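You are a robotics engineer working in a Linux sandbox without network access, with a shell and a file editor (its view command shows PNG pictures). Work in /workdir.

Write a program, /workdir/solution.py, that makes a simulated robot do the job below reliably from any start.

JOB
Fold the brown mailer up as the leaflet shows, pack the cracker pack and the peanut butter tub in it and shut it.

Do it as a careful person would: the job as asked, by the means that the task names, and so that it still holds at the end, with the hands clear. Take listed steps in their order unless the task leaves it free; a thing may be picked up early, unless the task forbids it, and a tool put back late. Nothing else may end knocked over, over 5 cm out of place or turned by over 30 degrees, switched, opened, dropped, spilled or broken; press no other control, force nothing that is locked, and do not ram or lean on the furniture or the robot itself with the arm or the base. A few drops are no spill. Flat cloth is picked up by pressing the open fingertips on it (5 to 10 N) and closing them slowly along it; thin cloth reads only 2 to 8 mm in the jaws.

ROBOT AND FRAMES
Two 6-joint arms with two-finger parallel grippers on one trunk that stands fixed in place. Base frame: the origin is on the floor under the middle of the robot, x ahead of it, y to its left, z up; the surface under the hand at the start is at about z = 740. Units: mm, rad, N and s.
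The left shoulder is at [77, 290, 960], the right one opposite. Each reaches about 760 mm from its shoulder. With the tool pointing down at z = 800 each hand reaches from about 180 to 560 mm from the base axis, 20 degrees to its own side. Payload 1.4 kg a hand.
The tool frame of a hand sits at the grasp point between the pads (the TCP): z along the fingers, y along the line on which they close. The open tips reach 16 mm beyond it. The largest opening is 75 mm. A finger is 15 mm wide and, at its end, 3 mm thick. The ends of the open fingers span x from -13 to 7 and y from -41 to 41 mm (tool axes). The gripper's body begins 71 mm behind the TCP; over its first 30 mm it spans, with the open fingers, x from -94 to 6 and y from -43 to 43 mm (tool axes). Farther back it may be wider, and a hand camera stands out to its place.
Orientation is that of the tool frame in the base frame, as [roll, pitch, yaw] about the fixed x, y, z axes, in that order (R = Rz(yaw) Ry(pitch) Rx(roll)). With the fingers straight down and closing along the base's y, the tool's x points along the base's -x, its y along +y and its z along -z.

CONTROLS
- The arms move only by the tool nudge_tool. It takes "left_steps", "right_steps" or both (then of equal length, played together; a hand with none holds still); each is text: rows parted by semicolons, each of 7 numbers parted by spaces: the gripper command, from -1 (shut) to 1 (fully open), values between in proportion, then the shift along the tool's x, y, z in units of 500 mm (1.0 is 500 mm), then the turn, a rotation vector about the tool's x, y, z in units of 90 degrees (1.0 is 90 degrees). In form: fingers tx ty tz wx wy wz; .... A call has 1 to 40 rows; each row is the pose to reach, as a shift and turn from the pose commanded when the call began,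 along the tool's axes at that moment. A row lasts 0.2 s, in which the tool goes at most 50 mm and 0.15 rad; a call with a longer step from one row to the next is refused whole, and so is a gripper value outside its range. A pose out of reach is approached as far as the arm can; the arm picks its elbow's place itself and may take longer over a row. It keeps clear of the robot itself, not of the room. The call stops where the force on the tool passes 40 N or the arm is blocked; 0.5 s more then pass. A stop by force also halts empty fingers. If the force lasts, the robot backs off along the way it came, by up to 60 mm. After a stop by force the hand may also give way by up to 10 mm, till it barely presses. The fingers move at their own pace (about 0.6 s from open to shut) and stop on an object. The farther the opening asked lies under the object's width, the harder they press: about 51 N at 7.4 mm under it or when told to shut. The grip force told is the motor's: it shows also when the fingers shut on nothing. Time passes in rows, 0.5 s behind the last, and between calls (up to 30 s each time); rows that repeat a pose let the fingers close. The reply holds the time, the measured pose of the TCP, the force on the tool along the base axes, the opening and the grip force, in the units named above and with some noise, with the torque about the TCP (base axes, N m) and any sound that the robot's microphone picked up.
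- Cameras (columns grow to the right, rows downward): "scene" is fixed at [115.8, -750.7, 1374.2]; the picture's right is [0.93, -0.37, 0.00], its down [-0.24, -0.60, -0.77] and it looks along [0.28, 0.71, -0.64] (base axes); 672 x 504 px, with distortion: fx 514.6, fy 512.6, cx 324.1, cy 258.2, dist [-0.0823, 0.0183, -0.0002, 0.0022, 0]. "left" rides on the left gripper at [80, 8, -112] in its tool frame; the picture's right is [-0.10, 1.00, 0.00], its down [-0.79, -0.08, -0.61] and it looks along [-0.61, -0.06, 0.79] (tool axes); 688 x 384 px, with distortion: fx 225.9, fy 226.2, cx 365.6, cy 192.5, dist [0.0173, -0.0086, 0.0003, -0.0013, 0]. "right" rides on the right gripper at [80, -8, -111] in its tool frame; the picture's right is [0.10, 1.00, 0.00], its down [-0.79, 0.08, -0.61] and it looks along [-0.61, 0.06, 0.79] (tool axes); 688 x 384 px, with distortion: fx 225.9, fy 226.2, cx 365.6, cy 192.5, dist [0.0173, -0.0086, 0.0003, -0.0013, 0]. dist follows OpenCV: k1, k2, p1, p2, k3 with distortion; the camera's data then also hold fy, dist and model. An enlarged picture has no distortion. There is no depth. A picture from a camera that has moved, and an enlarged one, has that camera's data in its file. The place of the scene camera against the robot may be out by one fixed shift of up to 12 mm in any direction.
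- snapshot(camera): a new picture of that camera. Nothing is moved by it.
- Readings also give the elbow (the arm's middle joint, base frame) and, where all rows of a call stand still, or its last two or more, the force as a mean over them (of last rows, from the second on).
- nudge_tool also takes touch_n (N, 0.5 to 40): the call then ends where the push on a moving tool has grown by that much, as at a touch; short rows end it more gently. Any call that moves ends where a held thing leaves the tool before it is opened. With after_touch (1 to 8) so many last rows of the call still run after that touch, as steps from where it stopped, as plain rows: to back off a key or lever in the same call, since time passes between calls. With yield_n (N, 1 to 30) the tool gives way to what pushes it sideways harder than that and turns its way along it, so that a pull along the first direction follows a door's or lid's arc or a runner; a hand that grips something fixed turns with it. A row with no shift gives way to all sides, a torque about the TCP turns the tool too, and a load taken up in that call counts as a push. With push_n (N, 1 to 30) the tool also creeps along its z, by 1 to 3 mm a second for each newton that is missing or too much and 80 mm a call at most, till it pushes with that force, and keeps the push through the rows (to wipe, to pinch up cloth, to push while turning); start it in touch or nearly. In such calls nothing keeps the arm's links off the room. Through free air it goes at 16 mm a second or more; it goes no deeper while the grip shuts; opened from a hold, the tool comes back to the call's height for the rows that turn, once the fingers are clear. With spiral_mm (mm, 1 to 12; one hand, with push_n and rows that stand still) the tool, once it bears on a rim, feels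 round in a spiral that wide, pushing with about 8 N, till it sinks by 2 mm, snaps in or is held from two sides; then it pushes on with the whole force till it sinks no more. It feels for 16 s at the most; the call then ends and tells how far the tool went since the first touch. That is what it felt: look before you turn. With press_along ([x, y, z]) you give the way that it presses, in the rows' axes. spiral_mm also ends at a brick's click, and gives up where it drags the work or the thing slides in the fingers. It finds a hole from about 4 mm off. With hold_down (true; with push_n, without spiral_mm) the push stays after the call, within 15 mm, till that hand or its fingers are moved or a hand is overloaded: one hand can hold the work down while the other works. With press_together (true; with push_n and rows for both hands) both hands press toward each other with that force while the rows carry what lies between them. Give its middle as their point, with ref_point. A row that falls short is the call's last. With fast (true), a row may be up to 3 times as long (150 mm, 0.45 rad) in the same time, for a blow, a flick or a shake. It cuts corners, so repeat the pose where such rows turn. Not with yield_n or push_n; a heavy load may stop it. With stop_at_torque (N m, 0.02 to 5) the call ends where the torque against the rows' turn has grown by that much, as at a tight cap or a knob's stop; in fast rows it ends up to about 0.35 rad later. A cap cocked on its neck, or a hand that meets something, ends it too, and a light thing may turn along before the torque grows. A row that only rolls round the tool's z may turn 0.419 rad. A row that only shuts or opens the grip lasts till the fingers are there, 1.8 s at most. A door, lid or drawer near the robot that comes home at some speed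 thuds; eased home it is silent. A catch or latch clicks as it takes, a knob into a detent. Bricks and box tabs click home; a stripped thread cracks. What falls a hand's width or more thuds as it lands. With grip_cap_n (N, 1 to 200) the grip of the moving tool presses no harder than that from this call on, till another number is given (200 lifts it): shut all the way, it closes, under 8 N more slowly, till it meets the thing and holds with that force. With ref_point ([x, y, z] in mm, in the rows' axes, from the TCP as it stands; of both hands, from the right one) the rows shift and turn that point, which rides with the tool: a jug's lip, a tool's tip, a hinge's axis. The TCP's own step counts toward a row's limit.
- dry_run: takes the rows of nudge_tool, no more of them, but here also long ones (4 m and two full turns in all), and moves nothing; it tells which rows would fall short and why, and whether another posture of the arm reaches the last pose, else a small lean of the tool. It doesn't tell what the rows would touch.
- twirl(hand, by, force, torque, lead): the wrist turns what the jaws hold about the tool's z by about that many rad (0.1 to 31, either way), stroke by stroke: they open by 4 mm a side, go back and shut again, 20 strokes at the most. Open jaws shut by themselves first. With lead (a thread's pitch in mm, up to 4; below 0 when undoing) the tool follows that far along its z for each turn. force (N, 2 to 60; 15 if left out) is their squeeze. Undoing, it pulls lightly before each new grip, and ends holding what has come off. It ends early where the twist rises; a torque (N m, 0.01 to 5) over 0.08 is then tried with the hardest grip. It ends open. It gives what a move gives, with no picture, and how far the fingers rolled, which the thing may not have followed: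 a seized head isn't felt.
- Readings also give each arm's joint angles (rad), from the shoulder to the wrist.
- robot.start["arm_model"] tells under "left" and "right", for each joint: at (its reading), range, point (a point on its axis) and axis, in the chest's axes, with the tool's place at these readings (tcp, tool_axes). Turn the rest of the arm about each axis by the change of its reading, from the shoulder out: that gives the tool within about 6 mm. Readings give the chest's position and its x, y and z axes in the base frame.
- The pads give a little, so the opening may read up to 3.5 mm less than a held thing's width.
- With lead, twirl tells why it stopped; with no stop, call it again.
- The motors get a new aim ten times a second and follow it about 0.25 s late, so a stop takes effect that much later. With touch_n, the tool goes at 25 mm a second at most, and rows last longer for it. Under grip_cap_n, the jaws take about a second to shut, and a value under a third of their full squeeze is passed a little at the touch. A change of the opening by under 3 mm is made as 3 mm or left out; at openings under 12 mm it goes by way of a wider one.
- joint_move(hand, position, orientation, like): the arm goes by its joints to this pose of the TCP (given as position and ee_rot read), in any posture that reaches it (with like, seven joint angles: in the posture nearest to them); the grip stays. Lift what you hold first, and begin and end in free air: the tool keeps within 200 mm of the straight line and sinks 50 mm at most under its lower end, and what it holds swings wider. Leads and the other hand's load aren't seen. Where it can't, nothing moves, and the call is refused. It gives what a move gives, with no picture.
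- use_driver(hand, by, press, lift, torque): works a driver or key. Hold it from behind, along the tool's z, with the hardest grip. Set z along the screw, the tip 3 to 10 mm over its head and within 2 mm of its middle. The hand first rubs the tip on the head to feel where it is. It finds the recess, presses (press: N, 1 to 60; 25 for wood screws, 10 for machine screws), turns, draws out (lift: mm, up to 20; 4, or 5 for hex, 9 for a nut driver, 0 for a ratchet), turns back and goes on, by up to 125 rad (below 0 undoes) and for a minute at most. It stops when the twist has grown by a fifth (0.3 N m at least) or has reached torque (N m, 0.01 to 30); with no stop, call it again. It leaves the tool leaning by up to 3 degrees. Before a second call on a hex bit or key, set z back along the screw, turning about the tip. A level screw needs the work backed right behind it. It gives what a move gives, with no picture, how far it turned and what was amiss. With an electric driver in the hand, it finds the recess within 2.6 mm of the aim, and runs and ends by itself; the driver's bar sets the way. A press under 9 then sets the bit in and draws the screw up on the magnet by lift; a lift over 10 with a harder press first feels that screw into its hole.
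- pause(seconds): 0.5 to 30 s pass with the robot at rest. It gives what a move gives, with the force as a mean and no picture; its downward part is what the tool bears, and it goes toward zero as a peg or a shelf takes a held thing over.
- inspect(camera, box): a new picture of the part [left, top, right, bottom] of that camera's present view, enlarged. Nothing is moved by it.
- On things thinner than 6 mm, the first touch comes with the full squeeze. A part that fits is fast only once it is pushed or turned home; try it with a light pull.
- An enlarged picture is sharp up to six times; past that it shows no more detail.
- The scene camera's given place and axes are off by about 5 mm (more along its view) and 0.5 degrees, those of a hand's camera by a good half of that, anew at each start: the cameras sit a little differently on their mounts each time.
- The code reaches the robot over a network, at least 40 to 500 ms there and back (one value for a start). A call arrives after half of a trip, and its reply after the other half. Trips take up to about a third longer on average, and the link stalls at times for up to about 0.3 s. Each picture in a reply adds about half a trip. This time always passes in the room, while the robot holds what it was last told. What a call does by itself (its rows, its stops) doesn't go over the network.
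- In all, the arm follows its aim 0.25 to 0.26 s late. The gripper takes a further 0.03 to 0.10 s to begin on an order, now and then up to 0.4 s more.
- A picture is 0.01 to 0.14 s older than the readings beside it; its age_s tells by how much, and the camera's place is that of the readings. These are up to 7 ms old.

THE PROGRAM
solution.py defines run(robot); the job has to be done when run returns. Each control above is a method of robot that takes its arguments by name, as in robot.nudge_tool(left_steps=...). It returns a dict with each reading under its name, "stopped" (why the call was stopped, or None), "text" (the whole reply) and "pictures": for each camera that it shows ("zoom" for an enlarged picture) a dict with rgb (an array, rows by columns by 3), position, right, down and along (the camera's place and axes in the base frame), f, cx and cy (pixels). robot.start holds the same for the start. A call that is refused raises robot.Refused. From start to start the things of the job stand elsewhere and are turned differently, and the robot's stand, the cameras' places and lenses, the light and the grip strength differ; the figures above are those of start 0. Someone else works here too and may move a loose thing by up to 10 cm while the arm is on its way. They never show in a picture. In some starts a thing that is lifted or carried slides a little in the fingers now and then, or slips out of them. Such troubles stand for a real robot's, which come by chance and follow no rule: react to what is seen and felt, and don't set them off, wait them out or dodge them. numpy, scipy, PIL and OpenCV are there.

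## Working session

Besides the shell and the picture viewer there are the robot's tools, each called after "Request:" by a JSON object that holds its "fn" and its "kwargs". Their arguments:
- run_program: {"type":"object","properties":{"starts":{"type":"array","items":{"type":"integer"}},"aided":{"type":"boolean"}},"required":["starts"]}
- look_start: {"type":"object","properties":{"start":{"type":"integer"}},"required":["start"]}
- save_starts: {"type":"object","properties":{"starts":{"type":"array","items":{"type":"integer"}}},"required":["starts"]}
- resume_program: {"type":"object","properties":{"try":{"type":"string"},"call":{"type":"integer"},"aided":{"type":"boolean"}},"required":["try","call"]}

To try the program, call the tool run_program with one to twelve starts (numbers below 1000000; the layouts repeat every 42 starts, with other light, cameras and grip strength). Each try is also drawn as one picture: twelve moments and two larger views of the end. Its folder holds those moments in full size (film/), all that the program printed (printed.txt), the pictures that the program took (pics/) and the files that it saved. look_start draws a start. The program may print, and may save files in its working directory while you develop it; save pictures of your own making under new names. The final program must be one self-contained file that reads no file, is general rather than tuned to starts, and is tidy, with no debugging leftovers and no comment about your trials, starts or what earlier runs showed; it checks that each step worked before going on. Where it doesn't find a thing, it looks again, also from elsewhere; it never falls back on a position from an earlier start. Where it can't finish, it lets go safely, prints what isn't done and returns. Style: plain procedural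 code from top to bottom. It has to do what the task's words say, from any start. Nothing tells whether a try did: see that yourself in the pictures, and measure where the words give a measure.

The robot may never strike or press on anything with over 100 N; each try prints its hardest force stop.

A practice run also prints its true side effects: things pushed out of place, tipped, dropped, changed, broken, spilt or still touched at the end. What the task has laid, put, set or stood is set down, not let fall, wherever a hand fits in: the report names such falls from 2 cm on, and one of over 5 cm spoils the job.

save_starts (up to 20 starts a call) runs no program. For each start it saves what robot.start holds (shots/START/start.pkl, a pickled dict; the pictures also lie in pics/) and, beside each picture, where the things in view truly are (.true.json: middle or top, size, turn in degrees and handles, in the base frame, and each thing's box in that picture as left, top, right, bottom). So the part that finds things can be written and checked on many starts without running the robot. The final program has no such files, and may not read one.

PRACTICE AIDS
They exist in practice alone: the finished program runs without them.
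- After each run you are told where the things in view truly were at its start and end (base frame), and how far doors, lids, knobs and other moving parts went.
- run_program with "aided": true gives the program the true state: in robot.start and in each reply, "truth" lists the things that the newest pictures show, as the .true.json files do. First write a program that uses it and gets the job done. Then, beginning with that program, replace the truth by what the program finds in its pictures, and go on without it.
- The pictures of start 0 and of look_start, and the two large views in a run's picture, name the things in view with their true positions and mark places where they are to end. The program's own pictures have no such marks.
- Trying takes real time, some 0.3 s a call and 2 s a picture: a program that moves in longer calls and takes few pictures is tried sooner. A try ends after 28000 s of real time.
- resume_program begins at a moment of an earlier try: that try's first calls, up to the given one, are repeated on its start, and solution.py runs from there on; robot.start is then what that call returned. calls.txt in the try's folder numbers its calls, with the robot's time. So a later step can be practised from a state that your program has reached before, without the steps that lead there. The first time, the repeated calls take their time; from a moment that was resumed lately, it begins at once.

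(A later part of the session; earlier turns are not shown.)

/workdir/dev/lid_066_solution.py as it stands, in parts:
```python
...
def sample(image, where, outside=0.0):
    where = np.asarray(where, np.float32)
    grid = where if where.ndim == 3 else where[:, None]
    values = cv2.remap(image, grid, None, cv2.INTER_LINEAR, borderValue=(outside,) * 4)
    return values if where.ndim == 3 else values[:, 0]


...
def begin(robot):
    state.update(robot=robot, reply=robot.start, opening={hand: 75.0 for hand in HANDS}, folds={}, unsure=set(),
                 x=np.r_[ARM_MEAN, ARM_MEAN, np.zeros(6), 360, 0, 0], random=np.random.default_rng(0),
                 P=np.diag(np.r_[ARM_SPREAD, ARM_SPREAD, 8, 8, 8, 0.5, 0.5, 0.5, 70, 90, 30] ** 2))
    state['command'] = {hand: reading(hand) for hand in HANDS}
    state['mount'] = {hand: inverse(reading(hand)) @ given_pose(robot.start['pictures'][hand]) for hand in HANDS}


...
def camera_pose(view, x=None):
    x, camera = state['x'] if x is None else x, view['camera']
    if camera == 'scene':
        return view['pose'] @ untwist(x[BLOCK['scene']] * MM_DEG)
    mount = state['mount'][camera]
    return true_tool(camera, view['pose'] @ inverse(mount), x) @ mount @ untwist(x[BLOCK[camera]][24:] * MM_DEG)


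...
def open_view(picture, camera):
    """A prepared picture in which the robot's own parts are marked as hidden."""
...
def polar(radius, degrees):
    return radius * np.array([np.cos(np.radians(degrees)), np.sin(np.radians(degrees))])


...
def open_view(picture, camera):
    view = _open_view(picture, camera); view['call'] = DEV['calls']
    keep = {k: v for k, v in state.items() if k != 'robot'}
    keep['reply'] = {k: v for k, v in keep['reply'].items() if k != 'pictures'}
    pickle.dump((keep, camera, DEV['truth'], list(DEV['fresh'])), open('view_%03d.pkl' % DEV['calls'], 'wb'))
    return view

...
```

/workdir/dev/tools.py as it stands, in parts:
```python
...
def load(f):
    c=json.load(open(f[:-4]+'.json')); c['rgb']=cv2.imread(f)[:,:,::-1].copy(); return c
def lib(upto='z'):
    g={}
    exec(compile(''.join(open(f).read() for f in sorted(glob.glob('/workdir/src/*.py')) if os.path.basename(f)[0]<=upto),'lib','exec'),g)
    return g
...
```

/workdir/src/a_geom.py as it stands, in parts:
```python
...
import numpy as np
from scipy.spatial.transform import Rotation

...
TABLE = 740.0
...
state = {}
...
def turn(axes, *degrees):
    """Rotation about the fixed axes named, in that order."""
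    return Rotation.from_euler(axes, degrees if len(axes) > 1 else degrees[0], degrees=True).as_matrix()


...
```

View /tmp/a.png

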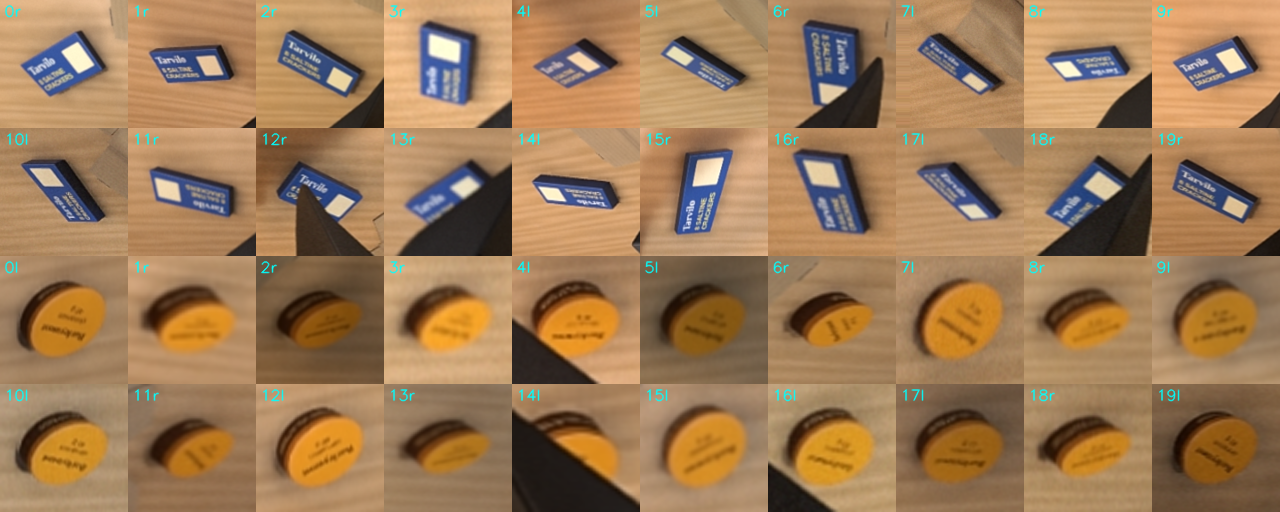

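```bash
cd /workdir; cat > src/j_goods.py <<'E'

# ---------------------------------------------------------------- the goods

PACK, TUB = 'cracker pack', 'peanut butter tub'
RING = np.array([polar(1, degrees) for degrees in range(0, 360, 15)])
# name: outline, the heights between which it shows its colour, the sign of that colour's hue against the table, hand
GOODS = {PACK: (np.array([(56, 28), (-56, 28), (-56, -28), (56, -28.0)]), (0, 19), -1, 'right'),
         TUB: (26 * RING, (17, 24), 1, 'left')}


def footprint(name, place):
    return GOODS[name][0] @ turn('z', place[2])[:2, :2].T + place[:2]


def on_level(view, where, height):
    """Where the rays through these pixels meet the level at this height."""
    T = camera_pose(view)
    rays = np.c_[where, np.ones(len(where))] @ np.linalg.inv(view['K']).T @ T[:3, :3].T
    return T[:2, 3] + rays[:, :2] * ((height - T[2, 3]) / np.minimum(rays[:, 2], -0.05))[:, None]


def fit_good(view, name, contour, base):
    """The place (x, y, turn) that explains an outline in the picture, and the misfit in millimetres."""
    low, high = base + np.array(GOODS[name][1])
    eye, points = camera_pose(view)[:3, 3], on_level(view, contour, high)
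    near_hidden = sample(cv2.dilate(view['hidden'], np.ones((5, 5)), borderValue=1), contour, 1.0) > 0.5
    clear = ~near_hidden[(points @ RING.T).argmax(0)]
    extent = (points @ RING.T).max(0)[clear]

    def misses(place):
        top = footprint(name, place)
        outline = np.vstack([top, eye[:2] + (top - eye[:2]) * (eye[2] - high) / (eye[2] - low)])
        return np.r_[(outline @ RING[clear].T).max(0) + place[3] - extent, 0.7 * place[3], 1e-3 * place[2]]

    if clear.sum() < 14:
        return None, np.inf
    fits = [least_squares(misses, (*points.mean(0), heading, 0), loss='soft_l1') for heading in (-60, 0, 60)]
    best = min(fits, key=lambda fit: fit.cost)
    return best.x[:3], np.sqrt(np.mean(best.fun ** 2))


def spot_good(view, name, base=TABLE):
    """The place of a good that lies on this level in a view, or None."""
    hue, found = GOODS[name][2] * view['hue'], []
    around = cv2.medianBlur(cv2.resize(np.uint8(np.clip(hue * 40 + 128, 0, 255)), None, fx=0.125, fy=0.125), 21)
    contrast = hue - (cv2.resize(around, hue.shape[::-1]) - 128.0) / 40
    for level in (0.45, 0.7, 1.0):
        mask = cv2.morphologyEx(np.uint8((contrast > level) & (view['hidden'] < 0.5)), cv2.MORPH_CLOSE, np.ones((3, 3)))
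        for contour in cv2.findContours(mask, cv2.RETR_EXTERNAL, cv2.CHAIN_APPROX_NONE)[0]:
            contour = np.float32(contour[:, 0])
            size = cv2.contourArea(cv2.convexHull(np.float32(on_level(view, contour, base + 20))))
            if len(contour) > 25 and 0.5 < size / cv2.contourArea(np.float32(GOODS[name][0])) < 2:
                found.append(fit_good(view, name, contour, base))
    place, misfit = min(found + [(None, np.inf)], key=lambda pair: pair[1])
    state['misfit'] = misfit
    return place if misfit < 2.5 else None
E
sed -i 's/^from scipy.spatial.transform import Rotation/from scipy.optimize import least_squares\nfrom scipy.spatial.transform import Rotation/' src/a_geom.py
cat > dev/t_goods.py <<'E'
import sys; sys.path.insert(0,'/workdir/dev')
from tools import *
g=lib('z'); globals().update({k:v for k,v in g.items() if not k.startswith('__')})
import time
class R: pass
for s in range(20):
    r=R(); r.start=pickle.load(open('shots/%d/start.pkl'%s,'rb')); begin(r)
    T={}
    for f in glob.glob('shots/%d/pics/*.true.json'%s):
        t=json.load(open(f)); t=t['things'] if isinstance(t,dict) else t
        for x in t: T[x['name']]=x
    line='%2d'%s
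    for name in GOODS:
        for cam in ('left','right','scene'):
            v=open_view(r.start['pictures'][cam],cam); t0=time.time(); p=spot_good(v,name)
            tr=np.r_[T[name]['centre'][:2],T[name]['yaw']]
            line+=' | %s '%cam[0]+('   -  %4.1f     '%min(99,state['misfit']) if p is None else '%4.0f%4.0f%4.0f %.1f'%(*(p-tr)[:2],((p-tr)[2]+90)%180-90 if name==PACK else 0,state['misfit']))
    print(line)
E
time python3 dev/t_goods.py
```

```text
 0 | l    -   2.5      | r   -3   8   0 2.2 | s    1   4   0 1.0 | l  -20   9   0 1.2 | r    -  99.0      | s -506-187   0 2.3
 1 | l    -  99.0      | r  -45  -9 -10 1.8 | s    4  -8   2 1.0 | l    -   8.8      | r    -   2.7      | s -445-573   0 1.3
 2 | l    -   2.6      | r   13  12   0 1.6 | s    -   9.4      | l   -4   2   0 0.7 | r  -13  15   0 1.1 | s   -2  -0   0 0.8
 3 | l    -  99.0      | r   34  -2   4 0.8 | s   -9  -5   0 1.0 | l    -   9.5      | r  -27 -13   0 1.8 | s -464-426   0 1.6
 4 | l    -   3.0      | r    -  99.0      | s    -   9.6      | l   -1 -11   0 1.5 | r    -   8.7      | s    5  -3   0 0.6
 5 | l    -   3.2      | r    -  99.0      | s    -   8.2      | l   -6 -19   0 1.3 | r   17  38   0 2.2 | s    1   1   0 0.6
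 6 | l    -  99.0      | r   -6  -1  -0 1.6 | s  -13 -14  -2 2.1 | l    -  18.7      | r   -4 -12   0 0.9 | s    -   4.4     
 7 | l    -   3.9      | r   -3 -11   2 1.2 | s    -   9.0      | l   -3   1   0 0.8 | r  -22 -41   0 0.8 | s    6   5   0 0.6
 8 | l    -  99.0      | r    3 -15   0 0.9 | s    -  12.5      | l    -  16.9      | r  -33 -40   0 0.8 | s    -   7.5     
 9 | l    -   3.5      | r    6  11  -1 1.9 | s   -5   8   1 1.2 | l  -24  -8   0 0.7 | r    -   3.1      | s    -   3.0     
10 | l  -38  35  -2 2.4 | r  -22  14  -0 2.0 | s    -   6.4      | l   22  11   0 1.4 | r    -   2.5      | s    3   2   0 0.9
11 | l    -  99.0      | r   10 -10   1 0.9 | s  -12   2   2 0.9 | l    -   3.1      | r   -2 -35   0 1.8 | s    -   4.8     
12 | l   21 -36   8 2.0 | r  -26 -19   4 1.6 | s    -  99.0      | l  -37 -21   0 0.6 | r    -   6.5      | s  -14  15   0 0.7
13 | l    -   3.6      | r    -  99.0      | s   -0 -10   3 2.1 | l  -25   6   0 0.8 | r   -9   0   0 1.8 | s   -4  -8   0 0.8
14 | l   22  11  -1 1.3 | r    -  99.0      | s    9  -2  -1 1.1 | l    -  10.0      | r    -   5.6      | s   14 -10   0 1.8
15 | l    -   2.5      | r  -36 -11   0 1.5 | s   -6   1  -1 1.1 | l  -25  -4   0 0.5 | r    -  30.1      | s  -15 -25   0 1.7
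16 | l    6 -22   1 1.2 | r   -2  15   6 1.9 | s    0 -14  -1 1.2 | l  -11 -19   0 1.0 | r  -31  -9   0 1.9 | s    -  99.0     
17 | l    -   4.2      | r    -  10.3      | s    -  14.3      | l  -17  22   0 1.5 | r    -  99.0      | s   -6  -6   0 0.7
18 | l    9  -3   5 1.9 | r    -  99.0      | s    -  99.0      | l  -22  -2   0 0.5 | r  -31 -38   0 1.3 | s   -6   0   0 1.0
19 | l  -38  38  -9 2.3 | r   -1  -3   4 1.8 | s    -  17.0      | l   29   5   0 1.7 | r  -45 -35   0 1.0 | s    0   8   0 0.7
real	0m8.416s
user	0m8.475s
sys	0m0.348s
```

```bash
cd /workdir; ls; wc -l src/*.py dev/*.py
```

```text
dev
pics
runs
shots
solution.py
src
start0
    59 src/a_geom.py
   140 src/b_model.py
   166 src/c_vision.py
   216 src/d_arm.py
   131 src/e_look.py
    64 src/f_hands.py
    57 src/g_survey.py
   130 src/h_walls.py
    70 src/i_roll.py
    56 src/j_goods.py
    49 src/k_lid.py
    31 dev/cal1.py
    58 dev/cal2.py
    55 dev/cal3.py
    34 dev/coll.py
    63 dev/draw.py
    51 dev/e1.py
    19 dev/head.py
   138 dev/hooks.py
   147 dev/lib0.py
  1274 dev/lid_066_solution.py
    51 dev/lid_068.py
    13 dev/mont.py
    16 dev/mos.py
    16 dev/rect.py
    18 dev/t_find.py
    18 dev/t_goods.py
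     8 dev/tips.py
    31 dev/tools.py
  3179 total
```

```bash
cd /workdir; cat src/a_geom.py src/b_model.py src/c_vision.py
```

```text
import re

import cv2
import numpy as np
from scipy.optimize import least_squares
from scipy.spatial.transform import Rotation

HANDS = ('left', 'right')
SIDE = {'left': 1.0, 'right': -1.0}
TABLE = 740.0
DOWN = np.diag([-1.0, 1.0, -1.0])
TIP = np.array([-3.0, 0.0, 16.0])
state = {}


# ---------------------------------------------------------------- poses

def pose(position=(0, 0, 0), rotation=np.eye(3)):
    T = np.eye(4)
    T[:3, :3], T[:3, 3] = rotation, position
    return T


def turn(axes, *degrees):
    """Rotation about the fixed axes named, in that order."""
    return Rotation.from_euler(axes, degrees if len(axes) > 1 else degrees[0], degrees=True).as_matrix()


def spin(vector):
    return cv2.Rodrigues(np.asarray(vector, float))[0]


def rotvec(R):
    return Rotation.from_matrix(R).as_rotvec()


def inverse(T):
    return pose(-T[:3, :3].T @ T[:3, 3], T[:3, :3].T)


def carry(T, points):
    return np.asarray(points, float) @ T[:3, :3].T + T[:3, 3]


def between(A, B, t):
    return pose(A[:3, 3] + t * (B[:3, 3] - A[:3, 3]), A[:3, :3] @ spin(t * rotvec(A[:3, :3].T @ B[:3, :3])))


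def apart(A, B):
    return np.linalg.norm(A[:3, 3] - B[:3, 3]), np.linalg.norm(rotvec(A[:3, :3].T @ B[:3, :3]))


def twist(T):
    return np.r_[T[:3, 3], rotvec(T[:3, :3])]


def untwist(x):
    return pose(x[:3], spin(x[3:6]))


# ---------------------------------------------------------------- the mailer
# Mailer frame: origin under the middle of the floor panel, u towards the lid, v to the left, z up.

CARD = 3.0


def both_halves(half):
    return half + [(u, -v) for u, v in half[::-1]]


def make_panels():
    """name: (parent, point on the crease, its axis, outline in the flat blank)."""
    notch = [(-134.5 + 10.5 * np.cos(a), 10.5 * np.sin(a)) for a in np.radians([15, 45, 70, 90])]
    corner = [(304.7 + 20 * np.sin(a), 72 + 20 * np.cos(a)) for a in np.radians([0, 30, 60, 90])]
    panels = {
        'floor': (None, (0, 0), (0, 0), both_halves([(-66.5, 108.3), (66.5, 108.3)])),
        'front': ('floor', (-66.5, 0), (0, 1), both_halves(notch + [(-134.5, 105), (-66.5, 105)])),
        'back': ('floor', (66.5, 0), (0, -1), both_halves([(66.5, 105), (135.5, 105)])),
        'lid': ('back', (135.5, 0), (0, -1), both_halves([(135.5, 97), (264, 97)])),
        'flap': ('lid', (264, 0), (0, -1), both_halves([(264, 92)] + corner))}
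    ear = [(68.5, 105), (68.5, 162.5), (72.5, 166.5), (117, 166.5), (129.5, 141), (132, 105)]
    inner = [(62.5, 184.1), (60.5, 250), (48, 250), (45.5, 253), (24.5, 253), (22, 250)]
    wing = [(136.5, 97), (138, 106), (143, 117), (152, 128), (165, 139), (178, 148), (191, 156), (235, 156), (256, 97)]
    for hand, s in SIDE.items():
        for name, parent, v, outline in (
                ('front ear', 'front', 105, [(-u, v) for u, v in ear]),
                ('back ear', 'back', 105, ear),
                ('outer', 'floor', 108.3, [(-67.3, 108.3), (-67.3, 177.3), (67.3, 177.3), (67.3, 108.3)]),
                ('top', hand + ' outer', 177.3, [(-62.5, 177.3), (-62.5, 184.1), (62.5, 184.1), (62.5, 177.3)]),
                ('inner', hand + ' top', 184.1, inner + [(-u, v) for u, v in inner[::-1]]),
                ('wing', 'lid', 97, wing)):
            panels[hand + ' ' + name] = (parent, (0, s * v), (s, 0), [(a, s * b) for a, b in outline])
    return panels


PANELS = make_panels()
NAMES = list(PANELS)
SLOTS = [[(a * 21, b * 99), (a * 49, b * 99), (a * 49, b * 103.5), (a * 21, b * 103.5)] for a in (1, -1) for b in (1, -1)]


def panel_poses(folds):
    """Where each panel is in the mailer frame, for crease angles in degrees."""
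    poses = {'floor': np.eye(4)}
    for name in NAMES[1:]:
        parent, point, axis, _ = PANELS[name]
        R, p = spin(np.radians(folds.get(name, 0.0)) * np.r_[axis, 0.0]), np.r_[point, CARD / 2]
        poses[name] = poses[parent] @ pose(p - R @ p, R)
    return poses


def make_rim(spacing=5.0):
    """Points along all panel rims: panel, place, outward normal, and the crease it lies on (0: a cut edge)."""
    rows = []
    for k, name in enumerate(NAMES):
        creases = [(j, PANELS[n]) for j, n in enumerate(NAMES) if j and name in (n, PANELS[n][0])]
        for loop, sign in [(PANELS[name][3], 1)] + [(slot, -1) for slot in SLOTS if k == 0]:
            loop = np.array(loop, float)
            sign *= np.sign(cv2.contourArea(loop.astype(np.float32), oriented=True))
            for a, b in zip(loop, np.roll(loop, -1, 0)):
                length = np.linalg.norm(b - a)
                count = int(round(length / (spacing if len(loop) > 4 or length > 30 else spacing / 2)))
                normal = sign * np.array([b[1] - a[1], a[0] - b[0]]) / length
                for p in a + np.outer((np.arange(count) + 0.5) / max(count, 1), b - a):
                    on = [j for j, (_, point, axis, _) in creases
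                          if abs((p - point) @ normal) < 0.2 and abs(normal @ axis) < 0.01]
                    rows.append(np.r_[k, p, normal, on[0] if on else 0])
    rows = np.array(rows)
    zeros = np.zeros((len(rows), 1))
    return rows[:, 0].astype(int), np.c_[rows[:, 1:3], zeros], np.c_[rows[:, 3:5], zeros], rows[:, 5].astype(int)


def make_sheet():
    """Map of the flat blank, 2 cells a millimetre, holding each panel's number plus one."""
    sheet = np.zeros((1100, 1100), np.uint8)
    for k, name in enumerate(NAMES):
        cv2.fillPoly(sheet, [np.int32((np.array(PANELS[name][3]) + (160, 275)) * 32)], k + 1, shift=4)
    return sheet


RIM_PANEL, RIM_POINT, RIM_NORMAL, RIM_CREASE = make_rim()
SHEET = make_sheet()


def hangs_on(name, crease):
    return name is not None and (name == crease or hangs_on(PANELS[name][0], crease))


def first_hit(eye, points, poses, skip=None):
    """For rays from eye through points: the share of the way at which card is met, and which panel (-1: none)."""
    nearest, panel = np.full(len(points), np.inf), np.full(len(points), -1)
    for k, name in enumerate(NAMES):
        back = inverse(poses[name])
        e, ray = carry(back, eye), (points - eye) @ back[:3, :3].T
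        for level in (0.3, CARD - 0.3):
            t = (level - e[2]) / np.where(np.abs(ray[:, 2]) < 1e-6, 1e-6, ray[:, 2])
            cell = np.clip((e[:2] + t[:, None] * ray[:, :2] + (160, 275)) * 2 + 0.5, 0, 1099).astype(int)
            hit = (SHEET[cell[:, 1], cell[:, 0]] == k + 1) & (t > 0) & (t < nearest)
            if skip is not None:
                hit &= skip != k
            nearest[hit], panel[hit] = t[hit], k
    return nearest, panel


def visible_edges(eye, folds):
    """The rim points that show as edges from eye: panel, place in the blank, and direction in the blank."""
    poses = panel_poses(folds)
    stack = np.array([poses[n] for n in NAMES])
    local_eye = np.array([carry(inverse(T), eye) for T in stack])[RIM_PANEL]
    side_seen = ((local_eye - RIM_POINT) * RIM_NORMAL).sum(1) > 0
    bent = np.array([True] + [abs(folds.get(n, 0.0)) > 40 for n in NAMES[1:]])[RIM_CREASE]
    chosen, points = [], []
    for level, face_seen in ((CARD, local_eye[:, 2] > CARD), (0.0, local_eye[:, 2] < 0)):
        index = np.nonzero((face_seen | side_seen) & bent & ((RIM_CREASE == 0) | (level == 0)))[0]
        chosen.append(index)
        points.append(RIM_POINT[index] + (0, 0, level))
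    chosen, points = np.concatenate(chosen), np.vstack(points)
    panel = RIM_PANEL[chosen]
    placed = np.einsum('nij,nj->ni', stack[panel, :3, :3], points) + stack[panel, :3, 3]
    share = first_hit(eye, placed, poses, skip=panel)[0]
    free = (1 - share) * np.linalg.norm(placed - eye, axis=1) < 1.0
    return panel[free], points[free], np.cross((0, 0, 1), RIM_NORMAL[chosen[free]])


# ---------------------------------------------------------------- the hand

def hand_parts(opening):
    """Corners of the convex pieces of a hand, in its tool frame."""
    def block(x, y, z):
        return [(a, b, c) for a in x for b in y for c in z]

    parts = [block((-94, 7), (-46, 46), (-72, -101)), block((-80, -8), (-35, 35), (-101, -260)),
             block((-10, 105), (-25, 25), (-135, -100))]
    for s in (1, -1):
        def layer(x, thickness, z):
            return block(x, (s * opening / 2, s * (opening / 2 + thickness)), (z,))
        neck, root = layer((-22, 6), 7, -17), layer((-62, 7), 21, -52)
        parts += [layer((-8, 3), 3, 16) + neck, neck + root, root + layer((-94, 7), 23, -64) + layer((-94, 7), 23, -73)]
    return [np.array(part, float) for part in parts]


# ---------------------------------------------------------------- pictures

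def given_pose(picture):
    axes = np.array([picture['right'], picture['down'], picture['along']]).T
    return pose(picture['position'], Rotation.from_matrix(axes).as_matrix())


def prepare(picture):
    """A picture without distortion, with its camera pose, log colours and the slopes of brightness and hue."""
    K = np.array([[picture['f'], 0, picture['cx']], [0, picture.get('fy', picture['f']), picture['cy']], [0, 0, 1.0]])
    rgb = np.ascontiguousarray(picture['rgb'])
    if picture.get('dist') is not None:
        rgb = cv2.undistort(rgb, K, np.array(picture['dist'], float))
    log = np.log(cv2.GaussianBlur(rgb.astype(np.float32), (0, 0), 0.8) + 6)
    hue = log[..., 0] - log[..., 2]
    hidden = cv2.dilate(np.uint8(rgb.max(2) == 0), np.ones((5, 5)))
    layers = [log.mean(2), cv2.GaussianBlur(hue, (0, 0), 0.8)]
    slopes = [cv2.Sobel(a, cv2.CV_32F, dx, 1 - dx, scale=1 / 8) for a in layers for dx in (1, 0)]
    return {'rgb': rgb, 'K': K, 'pose': given_pose(picture), 'log': log, 'hue': hue,
            'hidden': hidden.astype(np.float32), 'slopes': np.dstack(slopes)}


def hide(view, parts, margin):
    """Marks the pixels covered by convex pieces, given in the camera's frame, as hidden."""
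    mask = np.zeros(view['hidden'].shape, np.uint8)
    for corners in parts:
        if corners[:, 2].min() > 8:
            cv2.fillConvexPoly(mask, cv2.convexHull(np.int32(np.clip(pixels(view, corners), -9000, 9000))), 1)
    view['hidden'] = np.maximum(view['hidden'], cv2.dilate(mask, np.ones((2 * margin + 1,) * 2)))


def pixels(view, points):
    """Pixels of points given in the camera's frame."""
    p = points @ view['K'].T
    return p[..., :2] / np.maximum(p[..., 2:], 1.0)


def sample(image, where, outside=0.0):
    where = np.asarray(where, np.float32)
    grid = where if where.ndim == 3 else where[:, None]
    values = cv2.remap(image, grid, None, cv2.INTER_LINEAR, borderValue=(outside,) * 4)
    return values if where.ndim == 3 else values[:, 0]


def edge_strength(view, where, normal):
    """From 0 to 1: how clearly the picture has an edge across normal at these pixels."""
    g = sample(view['slopes'], where)
    nx, ny = normal[:, :1], normal[:, 1:]
    across = np.hypot((g[..., 0] * nx + g[..., 1] * ny) / 0.05, (g[..., 2] * nx + g[..., 3] * ny) / 0.025)
    along = np.hypot((g[..., 0] * ny - g[..., 1] * nx) / 0.05, (g[..., 2] * ny - g[..., 3] * nx) / 0.025)
    clear = np.maximum(across - 1.5 * along, 0) ** 2
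    return clear / (1 + clear) * (1 - sample(view['hidden'], where, 1.0))


def place_edges(view, edges, mailer, folds):
    """Edge points in the mailer's and the camera's frame, their pixels, and their normals in the picture."""
    panel, points, tangents = edges
    poses = panel_poses(folds)
    stack = np.array([poses[n] for n in NAMES])[panel]
    inside = np.einsum('nij,nj->ni', stack[:, :3, :3], points) + stack[:, :3, 3]
    seen = carry(mailer, inside)
    where = pixels(view, seen)
    along = pixels(view, seen + np.einsum('nij,nj->ni', stack[:, :3, :3], tangents) @ mailer[:3, :3].T) - where
    scale = np.maximum(np.linalg.norm(along, axis=1), 1e-9)
    return inside, seen, where, along[:, ::-1] * (1, -1) / scale[:, None], np.minimum(scale, 1.5), poses


def edges_in_view(view, mailer, folds, only=None):
    edges = visible_edges(inverse(mailer)[:3, 3], folds)
    seen, where = place_edges(view, edges, mailer, folds)[1:3]
    keep = (seen[:, 2] > 20) & (sample(view['hidden'], where, 1.0) < 0.5)
    if only is not None:
        keep &= np.isin(edges[0], [NAMES.index(n) for n in only])
    return [a[keep] for a in edges]


def edge_support(view, mailer, folds, only=None, slack=1.5):
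    """Edge strength met by each visible rim point, the weight of each and its panel."""
    edges = edges_in_view(view, mailer, folds, only)
    if not len(edges[0]):
        return np.zeros(0), np.zeros(0), edges[0]
    where, normal, scale = place_edges(view, edges, mailer, folds)[2:5]
    offsets = np.linspace(-slack, slack, 5)[None, :, None]
    return edge_strength(view, where[:, None] + offsets * normal[:, None], normal).max(1), scale, edges[0]


def fit_mailer(view, mailer, folds, free, prior, start, widths=(5, 3, 2, 1.3, 1), only=None):
    """Draws the mailer's rims onto the picture's edges.

    mailer is its expected pose in the camera's frame, free the creases that may change, prior the information
    matrix of the shift, turn and crease angles (degrees). Gives the pose, the folds and the picture's information.
    """
    x = np.array(start, float)
    moved = np.array([[hangs_on(n, crease) for crease in free] for n in NAMES], float).reshape(len(NAMES), -1)
    information = np.zeros_like(prior)

    def current():
        return mailer @ untwist(x), {**folds, **{n: folds.get(n, 0.0) + d for n, d in zip(free, x[6:])}}

    for width in widths:
        edges = edges_in_view(view, *current(), only)
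        if len(edges[0]) < 20:
            break
        offsets = np.arange(-3 * width - 1, 3 * width + 1.01, max(0.5, width / 6))
        for _ in range(3):
            T, now = current()
            inside, seen, where, normal, scale, poses = place_edges(view, edges, T, now)
            strength = edge_strength(view, where[:, None] + offsets[None, :, None] * normal[:, None], normal)
            bell = np.exp(-0.5 * (offsets / width) ** 2)
            belief = strength ** 2 * bell
            total = belief.sum(1) + 1e-9
            shift = belief @ offsets / total
            weight = scale * total / (total + 0.03 * bell.sum()) / (4 * (1 + 0.25 * width ** 2))
            slope = normal * np.diag(view['K'])[:2] / seen[:, 2:]
            slope = np.c_[slope, -(slope * seen[:, :2]).sum(1) / seen[:, 2]] @ T[:3, :3]
            columns = [slope, np.cross(inside, slope)]
            for j, name in enumerate(free):
                axis = poses[name][:3, :3] @ np.r_[PANELS[name][2], 0.0]
                arm = inside - carry(poses[name], np.r_[PANELS[name][1], CARD / 2])
                columns.append((np.radians(np.cross(axis, arm) * slope).sum(1) * moved[edges[0], j])[:, None])
            J = np.hstack(columns)
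            information = J.T @ (J * weight[:, None])
            x += 1.3 * np.linalg.solve(information + prior, J.T @ (weight * shift) - prior @ x)
    return *current(), information


def edge_maps(view, blur):
    """Blurred edge strength for eight directions, stacked one under the other."""
    if ('maps', blur) not in view:
        g, maps = view['slopes'], []
        for a in np.arange(8) * np.pi / 8:
            nx, ny = np.float32([np.cos(a), np.sin(a)])
            across = np.hypot((g[..., 0] * nx + g[..., 1] * ny) / 0.05, (g[..., 2] * nx + g[..., 3] * ny) / 0.025)
            along = np.hypot((g[..., 0] * ny - g[..., 1] * nx) / 0.05, (g[..., 2] * ny - g[..., 3] * nx) / 0.025)
            clear = np.maximum(across - 1.5 * along, 0) ** 2
            strength = (clear / (1 + clear)) ** 2 * (1 - view['hidden'])
            near = cv2.GaussianBlur(cv2.dilate(strength, np.ones((3, 3))), (0, 0), blur)
            maps.append(near - cv2.GaussianBlur(near, (0, 0), 4 * blur))
        view['maps', blur] = maps
    return view['maps', blur]


def rate_poses(view, mailer, folds, changes, blur):
    """How well the rims meet edges for each change of the mailer's pose (in the mailer's frame)."""
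    edges = [a[::2] for a in visible_edges(inverse(mailer)[:3, 3], folds)]
    inside, _, _, normal, scale, _ = place_edges(view, edges, mailer, folds)
    direction = np.int32(np.round(np.arctan2(normal[:, 1], normal[:, 0]) * 8 / np.pi)) % 8
    poses, score = mailer @ np.asarray(changes), np.zeros(len(changes))
    for k, image in enumerate(edge_maps(view, blur)):
        points = inside[direction == k]
        if len(points):
            seen = points @ poses[:, :3, :3].transpose(0, 2, 1) + poses[:, None, :3, 3]
            score += sample(image, pixels(view, seen)) @ scale[direction == k]
    return score


def best_few(scores, places, count, distance):
    chosen = []
    for k in np.argsort(-scores):
        if all(np.linalg.norm(places[k] - places[j]) > distance for j in chosen):
            chosen.append(k)
            if len(chosen) == count:
                break
    return chosen
```

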